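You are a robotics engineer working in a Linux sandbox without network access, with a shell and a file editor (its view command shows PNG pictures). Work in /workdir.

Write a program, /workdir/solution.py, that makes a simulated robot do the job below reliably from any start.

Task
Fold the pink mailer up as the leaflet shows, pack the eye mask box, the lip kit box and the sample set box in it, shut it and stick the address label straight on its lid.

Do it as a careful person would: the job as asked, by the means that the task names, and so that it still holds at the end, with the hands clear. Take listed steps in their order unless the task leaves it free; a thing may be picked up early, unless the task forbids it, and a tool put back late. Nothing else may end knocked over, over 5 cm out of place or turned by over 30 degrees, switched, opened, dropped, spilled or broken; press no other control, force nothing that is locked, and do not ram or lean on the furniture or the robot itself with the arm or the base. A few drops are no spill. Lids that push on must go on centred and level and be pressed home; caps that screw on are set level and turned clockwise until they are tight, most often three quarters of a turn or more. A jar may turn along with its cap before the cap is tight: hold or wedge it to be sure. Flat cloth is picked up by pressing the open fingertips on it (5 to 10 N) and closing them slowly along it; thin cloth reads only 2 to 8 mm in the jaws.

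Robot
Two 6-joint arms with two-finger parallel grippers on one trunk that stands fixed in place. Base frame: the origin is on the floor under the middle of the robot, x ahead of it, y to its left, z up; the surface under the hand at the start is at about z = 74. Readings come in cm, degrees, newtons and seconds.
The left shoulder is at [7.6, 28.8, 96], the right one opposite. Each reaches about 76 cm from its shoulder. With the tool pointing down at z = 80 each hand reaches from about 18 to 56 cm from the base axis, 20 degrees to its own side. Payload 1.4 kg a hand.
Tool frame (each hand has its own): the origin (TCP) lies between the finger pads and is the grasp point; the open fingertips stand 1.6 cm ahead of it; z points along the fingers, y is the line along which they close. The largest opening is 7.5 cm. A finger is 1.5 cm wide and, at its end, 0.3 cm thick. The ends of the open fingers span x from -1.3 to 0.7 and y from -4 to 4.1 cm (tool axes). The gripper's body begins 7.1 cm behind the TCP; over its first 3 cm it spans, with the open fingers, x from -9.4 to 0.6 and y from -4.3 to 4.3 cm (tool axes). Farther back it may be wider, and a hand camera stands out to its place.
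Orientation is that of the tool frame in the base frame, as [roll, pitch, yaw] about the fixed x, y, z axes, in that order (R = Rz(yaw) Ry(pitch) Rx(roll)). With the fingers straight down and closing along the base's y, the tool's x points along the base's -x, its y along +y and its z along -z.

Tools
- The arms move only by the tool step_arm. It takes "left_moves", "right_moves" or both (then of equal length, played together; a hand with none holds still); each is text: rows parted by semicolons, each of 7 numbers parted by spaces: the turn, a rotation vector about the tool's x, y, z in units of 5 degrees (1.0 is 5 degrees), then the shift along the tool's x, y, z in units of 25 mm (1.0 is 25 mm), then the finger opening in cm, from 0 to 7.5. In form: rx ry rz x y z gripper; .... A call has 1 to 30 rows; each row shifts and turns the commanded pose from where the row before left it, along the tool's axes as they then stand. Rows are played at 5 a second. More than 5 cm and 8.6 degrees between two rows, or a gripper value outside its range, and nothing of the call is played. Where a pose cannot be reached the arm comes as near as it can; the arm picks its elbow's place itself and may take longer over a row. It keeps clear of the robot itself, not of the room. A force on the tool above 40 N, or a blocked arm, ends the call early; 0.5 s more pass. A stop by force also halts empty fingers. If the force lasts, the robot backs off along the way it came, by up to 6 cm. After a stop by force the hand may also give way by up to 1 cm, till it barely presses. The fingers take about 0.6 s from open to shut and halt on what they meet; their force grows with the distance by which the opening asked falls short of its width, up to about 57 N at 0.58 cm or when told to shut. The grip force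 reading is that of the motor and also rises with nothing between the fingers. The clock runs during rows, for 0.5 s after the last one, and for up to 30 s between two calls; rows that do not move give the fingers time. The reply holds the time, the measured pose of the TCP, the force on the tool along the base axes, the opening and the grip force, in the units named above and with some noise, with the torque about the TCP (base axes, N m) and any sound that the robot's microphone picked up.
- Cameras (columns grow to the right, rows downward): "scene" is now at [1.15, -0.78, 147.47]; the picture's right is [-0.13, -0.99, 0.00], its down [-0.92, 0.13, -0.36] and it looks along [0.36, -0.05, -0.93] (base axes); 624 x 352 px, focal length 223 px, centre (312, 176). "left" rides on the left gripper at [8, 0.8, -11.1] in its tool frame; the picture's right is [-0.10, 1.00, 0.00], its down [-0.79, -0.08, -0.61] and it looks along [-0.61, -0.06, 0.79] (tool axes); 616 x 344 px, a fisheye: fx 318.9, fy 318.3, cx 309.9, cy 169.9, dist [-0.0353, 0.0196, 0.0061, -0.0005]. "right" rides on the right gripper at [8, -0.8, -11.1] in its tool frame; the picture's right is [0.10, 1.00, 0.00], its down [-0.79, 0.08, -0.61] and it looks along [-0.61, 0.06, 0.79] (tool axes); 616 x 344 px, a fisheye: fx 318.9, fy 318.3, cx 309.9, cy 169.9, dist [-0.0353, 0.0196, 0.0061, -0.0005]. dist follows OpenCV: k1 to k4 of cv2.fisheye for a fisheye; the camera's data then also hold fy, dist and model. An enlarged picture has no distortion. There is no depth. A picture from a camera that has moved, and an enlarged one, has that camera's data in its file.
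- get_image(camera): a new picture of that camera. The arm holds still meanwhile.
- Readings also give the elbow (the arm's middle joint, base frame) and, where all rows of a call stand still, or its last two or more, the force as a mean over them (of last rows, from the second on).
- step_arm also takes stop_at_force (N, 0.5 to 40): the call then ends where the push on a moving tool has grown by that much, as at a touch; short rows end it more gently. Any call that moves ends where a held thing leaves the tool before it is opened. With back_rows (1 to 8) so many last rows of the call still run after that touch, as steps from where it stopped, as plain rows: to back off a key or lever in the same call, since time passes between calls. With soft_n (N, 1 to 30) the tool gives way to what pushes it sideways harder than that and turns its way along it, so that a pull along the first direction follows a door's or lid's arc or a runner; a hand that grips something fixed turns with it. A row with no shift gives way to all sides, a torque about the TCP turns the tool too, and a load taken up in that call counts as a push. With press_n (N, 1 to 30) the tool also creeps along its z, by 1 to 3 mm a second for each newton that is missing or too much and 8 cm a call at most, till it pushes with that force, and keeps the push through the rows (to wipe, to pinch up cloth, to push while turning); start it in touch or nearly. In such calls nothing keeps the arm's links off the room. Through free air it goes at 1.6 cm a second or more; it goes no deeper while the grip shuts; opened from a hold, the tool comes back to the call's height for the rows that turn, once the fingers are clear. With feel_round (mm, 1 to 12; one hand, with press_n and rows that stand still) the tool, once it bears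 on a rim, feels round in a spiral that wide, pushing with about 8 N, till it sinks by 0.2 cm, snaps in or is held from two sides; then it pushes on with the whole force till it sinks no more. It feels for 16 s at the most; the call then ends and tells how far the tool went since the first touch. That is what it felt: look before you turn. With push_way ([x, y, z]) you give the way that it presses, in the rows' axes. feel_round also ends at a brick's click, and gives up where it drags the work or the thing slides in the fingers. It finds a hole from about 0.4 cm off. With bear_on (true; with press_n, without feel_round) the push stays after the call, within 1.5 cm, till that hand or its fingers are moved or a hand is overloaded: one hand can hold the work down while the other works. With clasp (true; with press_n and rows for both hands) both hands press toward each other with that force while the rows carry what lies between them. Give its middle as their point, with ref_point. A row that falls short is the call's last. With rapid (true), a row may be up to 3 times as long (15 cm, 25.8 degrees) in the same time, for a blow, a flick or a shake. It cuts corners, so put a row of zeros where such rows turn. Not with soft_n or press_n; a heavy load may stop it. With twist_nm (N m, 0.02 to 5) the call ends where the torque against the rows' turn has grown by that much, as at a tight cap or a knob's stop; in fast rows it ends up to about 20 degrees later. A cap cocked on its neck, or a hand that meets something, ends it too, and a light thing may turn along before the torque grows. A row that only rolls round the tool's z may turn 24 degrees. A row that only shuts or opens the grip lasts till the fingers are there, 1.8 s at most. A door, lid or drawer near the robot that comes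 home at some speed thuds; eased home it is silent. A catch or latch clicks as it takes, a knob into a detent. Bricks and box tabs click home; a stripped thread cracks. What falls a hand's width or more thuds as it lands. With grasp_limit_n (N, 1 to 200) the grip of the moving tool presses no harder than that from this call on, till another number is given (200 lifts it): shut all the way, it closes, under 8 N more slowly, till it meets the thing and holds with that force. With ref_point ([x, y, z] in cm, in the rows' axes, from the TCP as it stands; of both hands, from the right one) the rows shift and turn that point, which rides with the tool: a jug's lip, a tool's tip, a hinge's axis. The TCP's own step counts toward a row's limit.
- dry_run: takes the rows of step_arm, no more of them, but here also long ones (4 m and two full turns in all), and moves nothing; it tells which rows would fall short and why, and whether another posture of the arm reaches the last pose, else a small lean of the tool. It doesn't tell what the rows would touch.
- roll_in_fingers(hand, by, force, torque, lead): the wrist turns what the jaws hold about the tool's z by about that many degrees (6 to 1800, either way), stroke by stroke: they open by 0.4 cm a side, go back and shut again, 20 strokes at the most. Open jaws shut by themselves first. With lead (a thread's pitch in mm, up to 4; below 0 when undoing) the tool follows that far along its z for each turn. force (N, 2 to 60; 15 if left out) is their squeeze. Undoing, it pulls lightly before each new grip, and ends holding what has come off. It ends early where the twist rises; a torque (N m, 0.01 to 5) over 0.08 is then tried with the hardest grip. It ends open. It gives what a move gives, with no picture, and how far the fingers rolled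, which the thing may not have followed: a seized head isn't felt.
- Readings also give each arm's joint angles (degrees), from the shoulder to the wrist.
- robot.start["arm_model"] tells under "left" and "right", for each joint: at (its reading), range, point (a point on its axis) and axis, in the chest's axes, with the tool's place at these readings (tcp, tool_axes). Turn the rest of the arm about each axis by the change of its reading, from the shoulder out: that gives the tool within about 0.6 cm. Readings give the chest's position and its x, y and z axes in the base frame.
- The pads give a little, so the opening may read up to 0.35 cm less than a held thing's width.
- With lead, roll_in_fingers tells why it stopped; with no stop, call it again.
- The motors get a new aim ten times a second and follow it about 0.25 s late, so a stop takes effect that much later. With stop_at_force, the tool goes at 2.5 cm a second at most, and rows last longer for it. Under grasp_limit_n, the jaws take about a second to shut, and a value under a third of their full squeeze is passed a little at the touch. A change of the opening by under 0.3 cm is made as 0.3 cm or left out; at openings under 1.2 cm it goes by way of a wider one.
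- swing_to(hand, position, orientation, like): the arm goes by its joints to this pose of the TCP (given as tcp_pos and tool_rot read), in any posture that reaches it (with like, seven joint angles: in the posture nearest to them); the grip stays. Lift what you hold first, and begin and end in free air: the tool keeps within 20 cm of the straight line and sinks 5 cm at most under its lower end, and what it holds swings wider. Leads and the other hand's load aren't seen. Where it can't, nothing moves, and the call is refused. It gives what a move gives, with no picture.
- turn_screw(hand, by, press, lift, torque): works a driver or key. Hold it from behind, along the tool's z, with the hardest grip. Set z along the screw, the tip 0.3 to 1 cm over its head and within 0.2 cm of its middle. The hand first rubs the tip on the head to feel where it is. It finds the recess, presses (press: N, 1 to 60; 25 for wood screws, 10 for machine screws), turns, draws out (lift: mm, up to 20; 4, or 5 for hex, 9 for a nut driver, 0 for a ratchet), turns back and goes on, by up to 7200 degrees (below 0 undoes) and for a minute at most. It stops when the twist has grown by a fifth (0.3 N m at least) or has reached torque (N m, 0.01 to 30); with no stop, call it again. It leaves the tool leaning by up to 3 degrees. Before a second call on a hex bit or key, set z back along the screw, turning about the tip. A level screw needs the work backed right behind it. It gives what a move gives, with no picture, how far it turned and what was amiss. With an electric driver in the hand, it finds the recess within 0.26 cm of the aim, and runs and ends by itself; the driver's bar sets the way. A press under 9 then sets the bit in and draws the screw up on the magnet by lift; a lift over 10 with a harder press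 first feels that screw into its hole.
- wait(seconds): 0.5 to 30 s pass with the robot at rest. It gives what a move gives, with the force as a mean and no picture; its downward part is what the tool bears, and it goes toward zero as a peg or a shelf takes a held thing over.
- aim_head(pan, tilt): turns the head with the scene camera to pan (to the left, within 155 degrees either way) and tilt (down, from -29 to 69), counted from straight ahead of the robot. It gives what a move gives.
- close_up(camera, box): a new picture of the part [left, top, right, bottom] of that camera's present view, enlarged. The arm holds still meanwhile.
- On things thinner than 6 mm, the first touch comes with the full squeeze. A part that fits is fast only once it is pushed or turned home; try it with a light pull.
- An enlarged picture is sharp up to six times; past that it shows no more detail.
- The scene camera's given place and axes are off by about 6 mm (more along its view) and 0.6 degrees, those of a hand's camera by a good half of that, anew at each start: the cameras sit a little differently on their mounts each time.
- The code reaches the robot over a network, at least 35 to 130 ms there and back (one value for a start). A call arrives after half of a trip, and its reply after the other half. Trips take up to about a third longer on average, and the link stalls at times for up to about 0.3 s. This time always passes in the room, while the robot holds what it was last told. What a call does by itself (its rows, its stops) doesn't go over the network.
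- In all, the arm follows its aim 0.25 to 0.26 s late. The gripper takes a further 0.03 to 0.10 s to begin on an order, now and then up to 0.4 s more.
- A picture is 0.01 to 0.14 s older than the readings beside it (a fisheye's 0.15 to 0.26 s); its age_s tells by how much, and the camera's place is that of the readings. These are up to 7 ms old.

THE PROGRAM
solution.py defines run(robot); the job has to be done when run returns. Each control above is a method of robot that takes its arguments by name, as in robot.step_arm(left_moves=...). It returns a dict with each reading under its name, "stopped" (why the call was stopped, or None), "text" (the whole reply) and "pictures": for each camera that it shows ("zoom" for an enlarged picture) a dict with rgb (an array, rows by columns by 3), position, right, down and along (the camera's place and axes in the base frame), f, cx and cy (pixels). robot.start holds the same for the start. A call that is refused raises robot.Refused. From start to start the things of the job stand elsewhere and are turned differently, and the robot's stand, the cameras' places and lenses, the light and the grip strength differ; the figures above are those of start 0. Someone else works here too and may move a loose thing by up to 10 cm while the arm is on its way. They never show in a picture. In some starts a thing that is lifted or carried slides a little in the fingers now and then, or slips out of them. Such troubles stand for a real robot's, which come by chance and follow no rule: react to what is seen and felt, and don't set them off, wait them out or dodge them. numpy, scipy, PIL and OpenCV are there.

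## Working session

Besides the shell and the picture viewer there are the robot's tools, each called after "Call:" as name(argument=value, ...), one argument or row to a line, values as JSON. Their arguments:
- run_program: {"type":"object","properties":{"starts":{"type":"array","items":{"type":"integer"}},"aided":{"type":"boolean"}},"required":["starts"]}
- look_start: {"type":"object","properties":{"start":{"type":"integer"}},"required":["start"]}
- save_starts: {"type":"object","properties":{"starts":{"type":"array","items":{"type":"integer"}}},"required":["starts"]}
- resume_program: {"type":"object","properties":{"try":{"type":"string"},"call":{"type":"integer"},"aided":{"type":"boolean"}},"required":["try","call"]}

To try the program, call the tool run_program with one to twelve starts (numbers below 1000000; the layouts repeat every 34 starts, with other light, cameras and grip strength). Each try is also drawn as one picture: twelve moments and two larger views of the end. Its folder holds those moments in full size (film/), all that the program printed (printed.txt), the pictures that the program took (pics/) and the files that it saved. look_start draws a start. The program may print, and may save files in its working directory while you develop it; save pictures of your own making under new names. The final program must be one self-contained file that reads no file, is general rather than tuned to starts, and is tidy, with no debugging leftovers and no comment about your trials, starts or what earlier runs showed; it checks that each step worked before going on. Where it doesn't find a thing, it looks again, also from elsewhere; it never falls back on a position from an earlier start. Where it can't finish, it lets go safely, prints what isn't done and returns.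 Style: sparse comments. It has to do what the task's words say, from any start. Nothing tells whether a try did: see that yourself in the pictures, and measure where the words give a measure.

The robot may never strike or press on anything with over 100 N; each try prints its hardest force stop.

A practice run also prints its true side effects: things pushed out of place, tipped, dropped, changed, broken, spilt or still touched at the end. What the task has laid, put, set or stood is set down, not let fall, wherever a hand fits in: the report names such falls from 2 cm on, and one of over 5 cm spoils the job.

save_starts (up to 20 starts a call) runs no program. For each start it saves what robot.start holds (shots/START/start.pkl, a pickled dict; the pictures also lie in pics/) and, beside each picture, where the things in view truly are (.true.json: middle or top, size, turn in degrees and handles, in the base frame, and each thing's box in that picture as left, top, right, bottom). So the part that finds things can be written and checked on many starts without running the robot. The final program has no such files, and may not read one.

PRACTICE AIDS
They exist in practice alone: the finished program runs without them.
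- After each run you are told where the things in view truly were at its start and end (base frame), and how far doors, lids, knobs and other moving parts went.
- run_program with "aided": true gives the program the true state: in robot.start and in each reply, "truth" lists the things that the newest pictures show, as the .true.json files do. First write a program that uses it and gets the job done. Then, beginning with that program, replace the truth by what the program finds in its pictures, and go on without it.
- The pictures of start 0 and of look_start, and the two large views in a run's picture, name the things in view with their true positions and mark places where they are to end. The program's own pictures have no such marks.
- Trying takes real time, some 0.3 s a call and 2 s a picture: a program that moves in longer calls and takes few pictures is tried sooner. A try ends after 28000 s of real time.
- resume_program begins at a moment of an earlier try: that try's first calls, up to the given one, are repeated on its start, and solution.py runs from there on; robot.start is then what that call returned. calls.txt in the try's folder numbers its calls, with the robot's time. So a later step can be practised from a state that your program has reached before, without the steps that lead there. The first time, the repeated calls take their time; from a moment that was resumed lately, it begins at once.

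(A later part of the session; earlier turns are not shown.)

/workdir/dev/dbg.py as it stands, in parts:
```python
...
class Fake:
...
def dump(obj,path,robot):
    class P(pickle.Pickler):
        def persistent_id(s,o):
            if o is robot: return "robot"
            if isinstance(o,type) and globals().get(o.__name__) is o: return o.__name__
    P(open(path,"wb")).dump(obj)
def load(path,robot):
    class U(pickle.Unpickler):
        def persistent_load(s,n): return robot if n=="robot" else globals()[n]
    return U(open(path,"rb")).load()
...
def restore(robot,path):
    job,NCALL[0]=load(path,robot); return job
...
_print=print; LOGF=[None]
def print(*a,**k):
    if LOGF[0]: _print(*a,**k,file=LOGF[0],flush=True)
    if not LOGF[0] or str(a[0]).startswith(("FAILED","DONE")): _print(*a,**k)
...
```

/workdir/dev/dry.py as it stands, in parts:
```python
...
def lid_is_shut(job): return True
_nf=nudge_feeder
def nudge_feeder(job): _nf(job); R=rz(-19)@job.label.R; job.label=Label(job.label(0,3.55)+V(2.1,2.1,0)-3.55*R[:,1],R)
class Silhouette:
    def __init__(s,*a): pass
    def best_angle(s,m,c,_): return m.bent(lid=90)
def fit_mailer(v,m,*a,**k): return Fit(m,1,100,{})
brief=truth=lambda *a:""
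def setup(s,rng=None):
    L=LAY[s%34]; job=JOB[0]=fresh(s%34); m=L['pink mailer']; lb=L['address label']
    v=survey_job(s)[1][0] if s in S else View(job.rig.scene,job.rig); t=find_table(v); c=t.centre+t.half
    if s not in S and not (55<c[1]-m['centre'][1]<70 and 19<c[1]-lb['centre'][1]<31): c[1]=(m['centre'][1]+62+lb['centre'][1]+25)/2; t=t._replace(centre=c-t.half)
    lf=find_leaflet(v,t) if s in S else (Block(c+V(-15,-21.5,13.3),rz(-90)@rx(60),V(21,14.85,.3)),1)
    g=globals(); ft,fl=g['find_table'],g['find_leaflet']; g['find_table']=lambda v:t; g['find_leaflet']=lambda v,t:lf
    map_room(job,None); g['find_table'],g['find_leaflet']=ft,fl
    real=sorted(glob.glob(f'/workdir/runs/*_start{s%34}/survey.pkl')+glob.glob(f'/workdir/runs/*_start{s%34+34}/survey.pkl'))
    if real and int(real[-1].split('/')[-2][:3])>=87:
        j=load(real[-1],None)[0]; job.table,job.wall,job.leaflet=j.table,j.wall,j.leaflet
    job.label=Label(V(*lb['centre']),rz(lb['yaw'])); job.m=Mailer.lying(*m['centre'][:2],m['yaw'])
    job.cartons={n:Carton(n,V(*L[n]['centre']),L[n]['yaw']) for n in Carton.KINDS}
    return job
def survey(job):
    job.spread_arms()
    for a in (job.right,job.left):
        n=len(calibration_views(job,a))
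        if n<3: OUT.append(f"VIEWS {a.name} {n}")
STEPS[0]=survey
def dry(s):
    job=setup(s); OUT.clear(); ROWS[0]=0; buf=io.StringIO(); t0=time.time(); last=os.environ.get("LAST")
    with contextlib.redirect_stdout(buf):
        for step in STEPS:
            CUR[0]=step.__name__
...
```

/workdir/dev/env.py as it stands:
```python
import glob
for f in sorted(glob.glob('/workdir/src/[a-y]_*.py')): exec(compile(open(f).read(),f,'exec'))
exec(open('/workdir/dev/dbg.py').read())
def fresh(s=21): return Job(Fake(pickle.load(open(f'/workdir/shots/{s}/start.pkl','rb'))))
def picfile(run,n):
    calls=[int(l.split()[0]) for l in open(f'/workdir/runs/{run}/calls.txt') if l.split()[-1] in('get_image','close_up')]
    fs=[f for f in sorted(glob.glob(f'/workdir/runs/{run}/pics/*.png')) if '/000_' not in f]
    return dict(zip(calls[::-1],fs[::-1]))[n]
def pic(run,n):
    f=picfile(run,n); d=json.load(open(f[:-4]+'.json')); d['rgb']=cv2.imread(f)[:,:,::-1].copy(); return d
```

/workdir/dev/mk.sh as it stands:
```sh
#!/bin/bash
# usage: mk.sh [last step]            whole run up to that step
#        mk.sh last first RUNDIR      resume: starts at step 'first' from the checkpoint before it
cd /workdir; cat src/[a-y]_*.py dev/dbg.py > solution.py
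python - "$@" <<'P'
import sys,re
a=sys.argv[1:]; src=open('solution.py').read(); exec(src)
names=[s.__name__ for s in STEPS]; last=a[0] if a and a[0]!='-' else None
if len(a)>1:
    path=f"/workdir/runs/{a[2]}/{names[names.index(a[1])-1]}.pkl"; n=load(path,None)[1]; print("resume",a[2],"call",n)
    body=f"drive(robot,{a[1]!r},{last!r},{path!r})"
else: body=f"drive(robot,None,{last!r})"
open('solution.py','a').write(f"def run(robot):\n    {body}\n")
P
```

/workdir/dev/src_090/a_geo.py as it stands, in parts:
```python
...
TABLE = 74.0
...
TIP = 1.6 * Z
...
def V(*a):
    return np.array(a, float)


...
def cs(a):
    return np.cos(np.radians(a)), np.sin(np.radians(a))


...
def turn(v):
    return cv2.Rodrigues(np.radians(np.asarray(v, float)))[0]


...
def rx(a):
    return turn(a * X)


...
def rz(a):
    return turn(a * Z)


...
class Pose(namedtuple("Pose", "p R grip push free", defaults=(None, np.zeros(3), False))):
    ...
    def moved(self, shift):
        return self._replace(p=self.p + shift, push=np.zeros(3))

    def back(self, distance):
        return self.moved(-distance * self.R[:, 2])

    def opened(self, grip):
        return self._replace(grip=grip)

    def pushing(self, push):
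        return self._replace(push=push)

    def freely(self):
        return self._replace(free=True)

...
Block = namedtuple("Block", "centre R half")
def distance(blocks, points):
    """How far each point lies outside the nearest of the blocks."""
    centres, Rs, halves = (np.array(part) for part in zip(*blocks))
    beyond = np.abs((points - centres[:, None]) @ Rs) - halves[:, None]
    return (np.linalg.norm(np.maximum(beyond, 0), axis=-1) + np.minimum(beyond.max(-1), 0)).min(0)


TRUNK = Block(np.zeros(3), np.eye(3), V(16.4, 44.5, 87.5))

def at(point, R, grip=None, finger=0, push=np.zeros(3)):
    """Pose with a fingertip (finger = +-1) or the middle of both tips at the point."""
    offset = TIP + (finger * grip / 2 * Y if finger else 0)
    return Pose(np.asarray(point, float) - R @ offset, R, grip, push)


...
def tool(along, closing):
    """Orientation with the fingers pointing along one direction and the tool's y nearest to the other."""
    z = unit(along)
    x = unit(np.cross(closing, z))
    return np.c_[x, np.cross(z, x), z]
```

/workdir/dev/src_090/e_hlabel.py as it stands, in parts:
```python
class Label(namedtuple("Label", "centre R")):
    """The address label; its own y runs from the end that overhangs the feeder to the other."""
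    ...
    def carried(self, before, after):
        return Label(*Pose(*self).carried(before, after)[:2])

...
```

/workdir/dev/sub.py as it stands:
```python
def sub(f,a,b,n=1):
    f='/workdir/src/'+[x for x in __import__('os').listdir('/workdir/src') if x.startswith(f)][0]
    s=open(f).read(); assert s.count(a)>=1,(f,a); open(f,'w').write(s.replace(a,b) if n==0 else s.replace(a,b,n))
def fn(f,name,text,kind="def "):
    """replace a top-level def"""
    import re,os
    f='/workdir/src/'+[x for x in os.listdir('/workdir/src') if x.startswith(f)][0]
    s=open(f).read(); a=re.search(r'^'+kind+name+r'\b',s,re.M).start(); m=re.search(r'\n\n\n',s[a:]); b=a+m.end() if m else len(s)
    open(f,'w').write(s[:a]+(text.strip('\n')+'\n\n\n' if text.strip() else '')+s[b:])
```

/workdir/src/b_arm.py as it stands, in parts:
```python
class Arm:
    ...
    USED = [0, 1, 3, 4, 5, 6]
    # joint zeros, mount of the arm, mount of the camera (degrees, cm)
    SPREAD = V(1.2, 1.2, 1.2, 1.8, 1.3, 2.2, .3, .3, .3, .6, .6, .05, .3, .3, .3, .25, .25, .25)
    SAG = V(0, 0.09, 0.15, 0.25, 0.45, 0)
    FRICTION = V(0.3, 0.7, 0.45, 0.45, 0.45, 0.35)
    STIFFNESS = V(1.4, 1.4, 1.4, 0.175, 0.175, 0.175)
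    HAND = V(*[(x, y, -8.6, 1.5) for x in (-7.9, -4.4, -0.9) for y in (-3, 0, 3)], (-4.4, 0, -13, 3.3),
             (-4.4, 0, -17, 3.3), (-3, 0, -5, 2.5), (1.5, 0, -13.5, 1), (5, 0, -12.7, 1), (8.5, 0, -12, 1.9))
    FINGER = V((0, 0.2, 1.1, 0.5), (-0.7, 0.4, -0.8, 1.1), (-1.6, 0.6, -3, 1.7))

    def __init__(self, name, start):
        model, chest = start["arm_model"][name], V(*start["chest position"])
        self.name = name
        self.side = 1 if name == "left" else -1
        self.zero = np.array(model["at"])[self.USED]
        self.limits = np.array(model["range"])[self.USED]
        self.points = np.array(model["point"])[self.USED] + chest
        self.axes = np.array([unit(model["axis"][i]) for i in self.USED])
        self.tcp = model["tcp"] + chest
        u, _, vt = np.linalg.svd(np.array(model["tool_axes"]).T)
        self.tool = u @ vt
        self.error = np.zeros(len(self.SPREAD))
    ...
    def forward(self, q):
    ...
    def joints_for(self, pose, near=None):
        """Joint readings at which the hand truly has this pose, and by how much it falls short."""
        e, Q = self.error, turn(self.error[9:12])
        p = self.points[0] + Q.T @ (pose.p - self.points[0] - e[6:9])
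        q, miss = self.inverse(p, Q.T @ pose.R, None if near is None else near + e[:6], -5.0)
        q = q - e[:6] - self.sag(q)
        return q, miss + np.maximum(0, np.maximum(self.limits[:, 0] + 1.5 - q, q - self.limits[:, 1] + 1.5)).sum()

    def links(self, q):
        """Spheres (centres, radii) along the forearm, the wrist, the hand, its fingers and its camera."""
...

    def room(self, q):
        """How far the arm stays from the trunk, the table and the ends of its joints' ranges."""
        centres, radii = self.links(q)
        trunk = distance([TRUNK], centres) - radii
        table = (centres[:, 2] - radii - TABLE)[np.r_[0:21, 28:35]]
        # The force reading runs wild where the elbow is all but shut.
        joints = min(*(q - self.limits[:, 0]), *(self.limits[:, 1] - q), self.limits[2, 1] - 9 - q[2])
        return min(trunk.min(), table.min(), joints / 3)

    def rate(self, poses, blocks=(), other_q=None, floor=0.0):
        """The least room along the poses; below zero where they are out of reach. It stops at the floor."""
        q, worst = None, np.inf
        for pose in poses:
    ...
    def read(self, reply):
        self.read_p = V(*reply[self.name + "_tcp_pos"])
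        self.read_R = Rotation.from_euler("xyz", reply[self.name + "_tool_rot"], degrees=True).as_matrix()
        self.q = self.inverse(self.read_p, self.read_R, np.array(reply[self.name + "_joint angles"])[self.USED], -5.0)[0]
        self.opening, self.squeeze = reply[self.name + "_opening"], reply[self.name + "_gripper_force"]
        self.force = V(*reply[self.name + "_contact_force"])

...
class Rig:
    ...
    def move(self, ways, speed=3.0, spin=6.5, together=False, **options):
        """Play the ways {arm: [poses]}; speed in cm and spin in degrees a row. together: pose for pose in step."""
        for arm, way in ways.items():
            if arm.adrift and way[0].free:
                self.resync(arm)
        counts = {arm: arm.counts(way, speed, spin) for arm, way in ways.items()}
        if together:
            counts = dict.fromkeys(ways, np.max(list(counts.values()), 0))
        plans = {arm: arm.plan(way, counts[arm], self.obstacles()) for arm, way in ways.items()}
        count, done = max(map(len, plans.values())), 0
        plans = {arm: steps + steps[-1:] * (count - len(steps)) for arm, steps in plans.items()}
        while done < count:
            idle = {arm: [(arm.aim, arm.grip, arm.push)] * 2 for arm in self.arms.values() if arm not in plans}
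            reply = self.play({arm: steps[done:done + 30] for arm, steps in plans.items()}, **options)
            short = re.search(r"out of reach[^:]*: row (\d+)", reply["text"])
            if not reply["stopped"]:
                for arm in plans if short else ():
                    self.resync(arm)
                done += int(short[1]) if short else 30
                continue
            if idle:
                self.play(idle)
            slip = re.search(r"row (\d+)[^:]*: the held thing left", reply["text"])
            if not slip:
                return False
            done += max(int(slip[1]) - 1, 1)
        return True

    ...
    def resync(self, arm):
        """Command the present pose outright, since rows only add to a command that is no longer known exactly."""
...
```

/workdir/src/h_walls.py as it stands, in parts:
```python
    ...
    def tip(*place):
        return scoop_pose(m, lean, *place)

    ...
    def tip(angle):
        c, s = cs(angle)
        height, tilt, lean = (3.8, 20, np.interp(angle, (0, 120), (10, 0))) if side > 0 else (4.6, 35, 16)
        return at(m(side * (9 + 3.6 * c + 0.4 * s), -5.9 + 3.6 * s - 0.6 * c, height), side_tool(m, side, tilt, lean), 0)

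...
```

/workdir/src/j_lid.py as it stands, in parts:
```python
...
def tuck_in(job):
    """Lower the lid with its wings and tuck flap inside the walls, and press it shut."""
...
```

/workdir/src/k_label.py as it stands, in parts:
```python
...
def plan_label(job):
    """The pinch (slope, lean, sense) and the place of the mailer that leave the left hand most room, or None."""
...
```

Call:
resume_program(
  try="095_start0",
  call=26,
)

```text
start 0: the program ran to its end; ended at 118 s after 422 calls; force stops 0; side effects: none; picture: runs/097_start0/film.png
truly, at the start (base frame, cm): pink mailer middle [30.8, 7.3, 74.1], turned -103.0 degrees; eye mask box middle [32.4, -26.6, 74.8], turned 145.0 degrees; pink mailer inside top [31.2, 7.2, 74.3], turned -103.0 degrees; lip kit box middle [26.0, -43.5, 74.8], turned -168.0 degrees; sample set box middle [51.3, -22.8, 74.8], turned -83.0 degrees; address label middle [21.4, 38.8, 81.5], turned -83.0 degrees; pink mailer back wall middle [39.7, 5.3, 74.1], turned to -0.0 degrees (shut 90.0, open 0.0); pink mailer front wall middle [22.0, 9.2, 74.1], turned to 0.0 degrees (shut 90.0, open 0.0); pink mailer left outer wall middle [33.5, 19.5, 74.1], turned to -0.0 degrees (shut 90.0, open 0.0); pink mailer right outer wall middle [28.1, -4.9, 74.1], turned to -0.0 degrees (shut 90.0, open 0.0); pink mailer left back ear middle [42.1, 16.7, 74.1], turned to 0.0 degrees (shut 90.0, open 0.0); pink mailer right back ear middle [37.0, -6.0, 74.1], turned to 0.0 degrees (shut 90.0, open 0.0); pink mailer left front ear middle [24.7, 20.6, 74.1], turned to -0.0 degrees (shut 90.0, open 0.0); pink mailer left wall top middle [34.3, 22.9, 74.1], turned to 0.0 degrees (shut 90.0, open 0.0); pink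 mailer right front ear middle [19.6, -2.1, 74.1], turned to -0.0 degrees (shut 90.0, open 0.0); pink mailer lid middle [48.4, 3.4, 74.1], turned to -0.0 degrees (shut 90.0, open 0.0)
truly, at the end (base frame, cm): pink mailer middle [30.8, 7.3, 74.1], turned -103.0 degrees; eye mask box middle [32.4, -26.6, 74.8], turned 145.0 degrees; pink mailer inside top [31.2, 7.2, 74.3], turned -103.0 degrees; lip kit box middle [26.0, -43.5, 74.8], turned -168.0 degrees; sample set box middle [51.3, -22.8, 74.8], turned -83.0 degrees; address label middle [21.4, 38.8, 81.5], turned -83.0 degrees; label feeder middle [24.9, 39.2, 77.7], turned -83.0 degrees; pink mailer left inner wall middle [35.0, 26.2, 74.1], turned to 0.0 degrees (shut 90.0, open 0.0); mailer leaflet middle [58.4, 41.2, 87.3], turned -90.0 degrees; pink mailer left wall top middle [34.3, 22.9, 74.1], turned to 0.0 degrees (shut 90.0, open 0.0); pink mailer left outer wall middle [33.5, 19.5, 74.1], turned to -0.0 degrees (shut 90.0, open 0.0); pink mailer left front ear middle [24.7, 20.6, 74.1], turned to -0.0 degrees (shut 90.0, open 0.0); pink mailer left back ear middle [42.1, 16.7, 74.1], turned to 0.0 degrees (shut 90.0, open 0.0); pink mailer left lid wing middle [50.7, 13.6, 74.1], turned to 0.0 degrees (shut 90.0, open 0.0); pink mailer front wall middle [22.0, 9.2, 74.1], turned to 0.0 degrees (shut 90.0, open 0.0); pink mailer back wall middle [39.7, 5.3, 74.1], turned to -0.0 degrees (shut 90.0, open 0.0)
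truly, parts that move: pink mailer back wall turns from 90 (shut) to 0 (open) degrees: -0 at the start, -0 to -0 on the way, -0 at the end; pink mailer front wall turns from 90 (shut) to 0 (open) degrees: 0 at the start, 0 to 0 on the way, 0 at the end; pink mailer left outer wall turns from 90 (shut) to 0 (open) degrees: -0 at the start, -0 to -0 on the way, -0 at the end; pink mailer right outer wall turns from 90 (shut) to 0 (open) degrees: -0 at the start, -0 to -0 on the way, -0 at the end; pink mailer left back ear turns from 90 (shut) to 0 (open) degrees: 0 at the start, 0 to 0 on the way, 0 at the end; pink mailer right back ear turns from 90 (shut) to 0 (open) degrees: 0 at the start, 0 to 0 on the way, 0 at the end; pink mailer left front ear turns from 90 (shut) to 0 (open) degrees: -0 at the start, -0 to -0 on the way, -0 at the end; pink mailer left wall top turns from 90 (shut) to 0 (open) degrees: 0 at the start, 0 to 0 on the way, 0 at the end
```

```bash
cd /workdir && cat runs/097_start0/log.txt | cut -c1-700; cat > dev/body2.py <<'P'
exec(open('/workdir/dev/env.py').read())
import collections
data=pickle.load(open('runs/097_start0/body.pkl','rb'))
job=restore(Fake(None),"/workdir/runs/095_start0/survey.pkl"); A=job.left
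rows=[]; C=collections.Counter()
for kind,grip,qs,text in data:
    k=re.search(r"short: row ([\d, ]+) \(",text)
    if not k: C['free' if 'REF' not in text else 'ref']+=1; rows.append((kind,grip,qs[-1],False)) if 'REF' not in text else 0; continue
    first=int(k[1].split(",")[0]); why=re.search(r"row (\d+): ([a-z' ]+)",text)
    if first<=7: C['early']+=1; continue
    if "body" not in why[2]: C[why[2]]+=1; continue
    i=first-7; rows.append((kind,grip,(qs[i]+qs[i-1])/2,True)); C['ok']+=1
print(C)
res=collections.defaultdict(list)
for kind,grip,q,hit in rows:
    c,r=A.links(q); d=distance([TRUNK],c)-r
    res[(hit,kind,d.argmin()//7)].append(d.min())
for k in sorted(res): print(k,len(res[k]),np.percentile(res[k],[0,10,50,90,100]).round(1))
pickle.dump(rows,open('/tmp/rows.pkl','wb'))
P
python dev/body2.py
```

```text
left hand would fall short: row 22, 23, 24, 25, 26, 27, 28, 29, 30 (row 22: the arm would meet the robot's body; short by 0.8 cm and 0.0 degrees; no clear posture reaches the last pose from here)
SAVED end call 28 t 47.0
Counter({'ok': 409, 'early': 6, 'free': 5})
(False, 0, np.int64(3)) 5 [-1.9 -1.9 -1.8 -1.3 -1.2]
(True, 0, np.int64(2)) 91 [-2.4 -1.8 -0.3  0.5  3.9]
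(True, 0, np.int64(3)) 159 [-2.6 -1.4 -0.2  0.7  4.8]
(True, 0, np.int64(4)) 21 [-1.5 -0.8 -0.2  4.8  7. ]
(True, 1, np.int64(2)) 40 [-3.3 -3.  -1.7 -0.5  0.7]
(True, 1, np.int64(3)) 54 [-2.2 -1.6 -0.9 -0.7  3.1]
(True, 1, np.int64(4)) 6 [-2.1 -2.  -1.7 -0.5 -0.3]
(True, 2, np.int64(2)) 2 [-1.1 -1.1 -0.9 -0.8 -0.7]
(True, 2, np.int64(3)) 35 [-2.  -2.  -1.1  1.8  7.1]
(True, 2, np.int64(4)) 1 [-1.5 -1.5 -1.5 -1.5 -1.5]
```

```bash
cd /workdir && cat > /tmp/b3.py <<'P'
exec(open('/workdir/dev/env.py').read())
from scipy.optimize import least_squares
job=restore(Fake(None),"/workdir/runs/095_start0/survey.pkl"); A=job.left
rows=[r for r in pickle.load(open('/tmp/rows.pkl','rb')) if r[3]]
F=[A.forward(r[2]) for r in rows]
P_=np.array([f[0] for f in F]); R_=np.array([f[1] for f in F]); J=np.array([f[2] for f in F]); G=np.array([r[1] for r in rows]); K=np.array([r[0] for r in rows])
def sd(c,b):
    o=np.stack([c[...,0]-b[0],c[...,1]-b[1],c[...,2]-b[2]],-1)
    return np.linalg.norm(np.maximum(o,0),axis=-1)+np.minimum(o.max(-1),0)
def T(v): return P_+np.einsum('nij,nj->ni',R_,np.broadcast_to(v,(len(G),3)))
def parts(x):
    b=x[:3]; out=[]
    def cap(a,c,r,s=None):
        s=r if s is None else s; k=np.linspace(0,1,9)
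        return (sd(a[:,None]+k[:,None]*(c-a)[:,None],b)-(r+k*(s-r))).min(1)
    out.append(cap(J[:,2],J[:,3],6)); out.append(cap(J[:,3],J[:,4],x[3]))
    out.append(cap(T(V(-3.8,0,-18.4)),T(V(x[4],0,x[5])),x[6]))
    out.append(np.minimum(*[cap(T(V(x[7],k*x[9],x[10])),T(V(x[8],k*x[9],x[10])),x[11]) for k in(-1,1)]))
    out.append(cap(T(V(0,0,-14)),T(V(x[12],x[13],x[14])),x[15]))
    out.append(np.minimum(*[cap(T(V(x[16],0,x[17])+k*(x[18]+x[19]*G/2)[:,None]*Y),T(V(x[20],0,x[21])+k*(x[22]+x[23]*G/2)[:,None]*Y),x[24],x[25]) for k in(-1,1)]))
    return np.array(out).T
x0=V(15,43,86,4.7, -4.9,-11.7,4.3, -7,-1,2,-9,3.5, 8.5,.8,-12,3, -3,-6,1,1, 0,1,0,1, 3,2)
best=None
for seed in range(12):
    rng=np.random.default_rng(seed)
    s=least_squares(lambda x:np.r_[parts(x).min(1),0.05*(x-x0)],x0+rng.normal(size=len(x0))*0.7*(seed>0),loss="soft_l1",f_scale=0.3)
    if best is None or s.cost<best.cost: best=s
x=best.x; D=parts(x); f=D.min(1)
print(best.cost); print(x[:3],x[3:7],x[7:12],x[12:16],x[16:20],x[20:24],x[24:]); print(np.percentile(f,[0,2,10,50,90,98,100]),np.bincount(D.argmin(1)))
for i in np.argsort(-np.abs(f))[:14]: print(K[i],G[i],round(f[i],1),D[i].argmin(),T(TIP)[i],R_[i][:,2],R_[i][:,0],rows[i][2].round())
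P
python /tmp/b3.py
```

```text
47.75433951591178
[15.63 42.68 85.68] [  4.29  -4.6  -11.36   2.31] [-8.01 -0.88  1.8  -7.57  2.73] [  7.39   0.53 -11.03   2.48] [-1.87 -9.1   0.31 -0.09] [-0.01  0.48 -0.    0.  ] [3.89 1.31]
[-1.37 -0.89 -0.49 -0.02  0.79  4.26  8.47] [  0   0   0 121  23 265]
2 0.0 8.5 5 [14.1  37.13 94.65] [-0.33  0.6  -0.73] [-0.84  0.17  0.52] [ 14.  -6. 134.  85. 120.   3.]
0 7.5 6.8 5 [24.3  25.36 83.77] [ 0.14 -0.25 -0.96] [-0.98 -0.16 -0.1 ] [ -2. -10. 145.  38.  75.   7.]
2 7.5 6.7 5 [14.74 35.61 92.55] [ 0.    0.01 -1.  ] [-0.76 -0.66 -0.01] [-35. -29. 135.  74.  90.   6.]
0 0.0 6.6 4 [24.9  28.15 85.78] [ 0.38 -0.05 -0.92] [-0.84  0.41 -0.37] [ 10. -29. 151.  35.  91. -15.]
2 7.5 5.8 5 [11.87 43.4  91.85] [-0.2   0.53 -0.82] [-0.96 -0.28  0.06] [-20. -27. 143.  64. 125.  -4.]
0 7.5 4.8 4 [23.7  28.1  82.03] [ 0.21 -0.06 -0.97] [-0.91 -0.37 -0.18] [ -2. -15. 152.  31.  86.  19.]
0 7.5 4.6 5 [21.9  39.08 85.78] [ 0.31  0.3  -0.9 ] [-0.95  0.05 -0.31] [-13. -32. 154.  35. 103. -16.]
2 0.0 4.5 5 [15.14 38.47 90.45] [-0.14  0.29 -0.95] [-0.98 -0.14  0.1 ] [-13. -21. 139.  67. 108.  -5.]
0 7.5 4.3 5 [21.3  35.84 84.53] [ 0.02  0.   -1.  ] [-0.98 -0.22 -0.02] [-19.  -9. 141.  47.  90.  -7.]
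0 4.0 3.9 5 [20.7  24.82 79.88] [-0.09 -0.14 -0.99] [-0.99 -0.1   0.11] [  6.   3. 145.  37.  82.  12.]
1 0.0 3.8 5 [ 6.43 48.65 82.69] [-0.05  0.18 -0.98] [ 0.21 -0.96 -0.19] [-89. -12. 147.  34.  93.  13.]
0 7.5 3.7 3 [21.3  23.34 79.89] [ 0.03 -0.25 -0.97] [-0.98 -0.21  0.02] [  4.  -3. 151.  30.  76.  16.]
0 0.0 3.7 4 [21.9  17.77 83.07] [ 0.17 -0.51 -0.84] [-0.98  0.03 -0.22] [ 10. -16. 156.  23.  62.  10.]
0 7.5 3.2 5 [20.1  31.49 85.52] [ 0.06  0.03 -1.  ] [-0.81 -0.59 -0.06] [-12. -20. 145.  51.  91.  24.]
```

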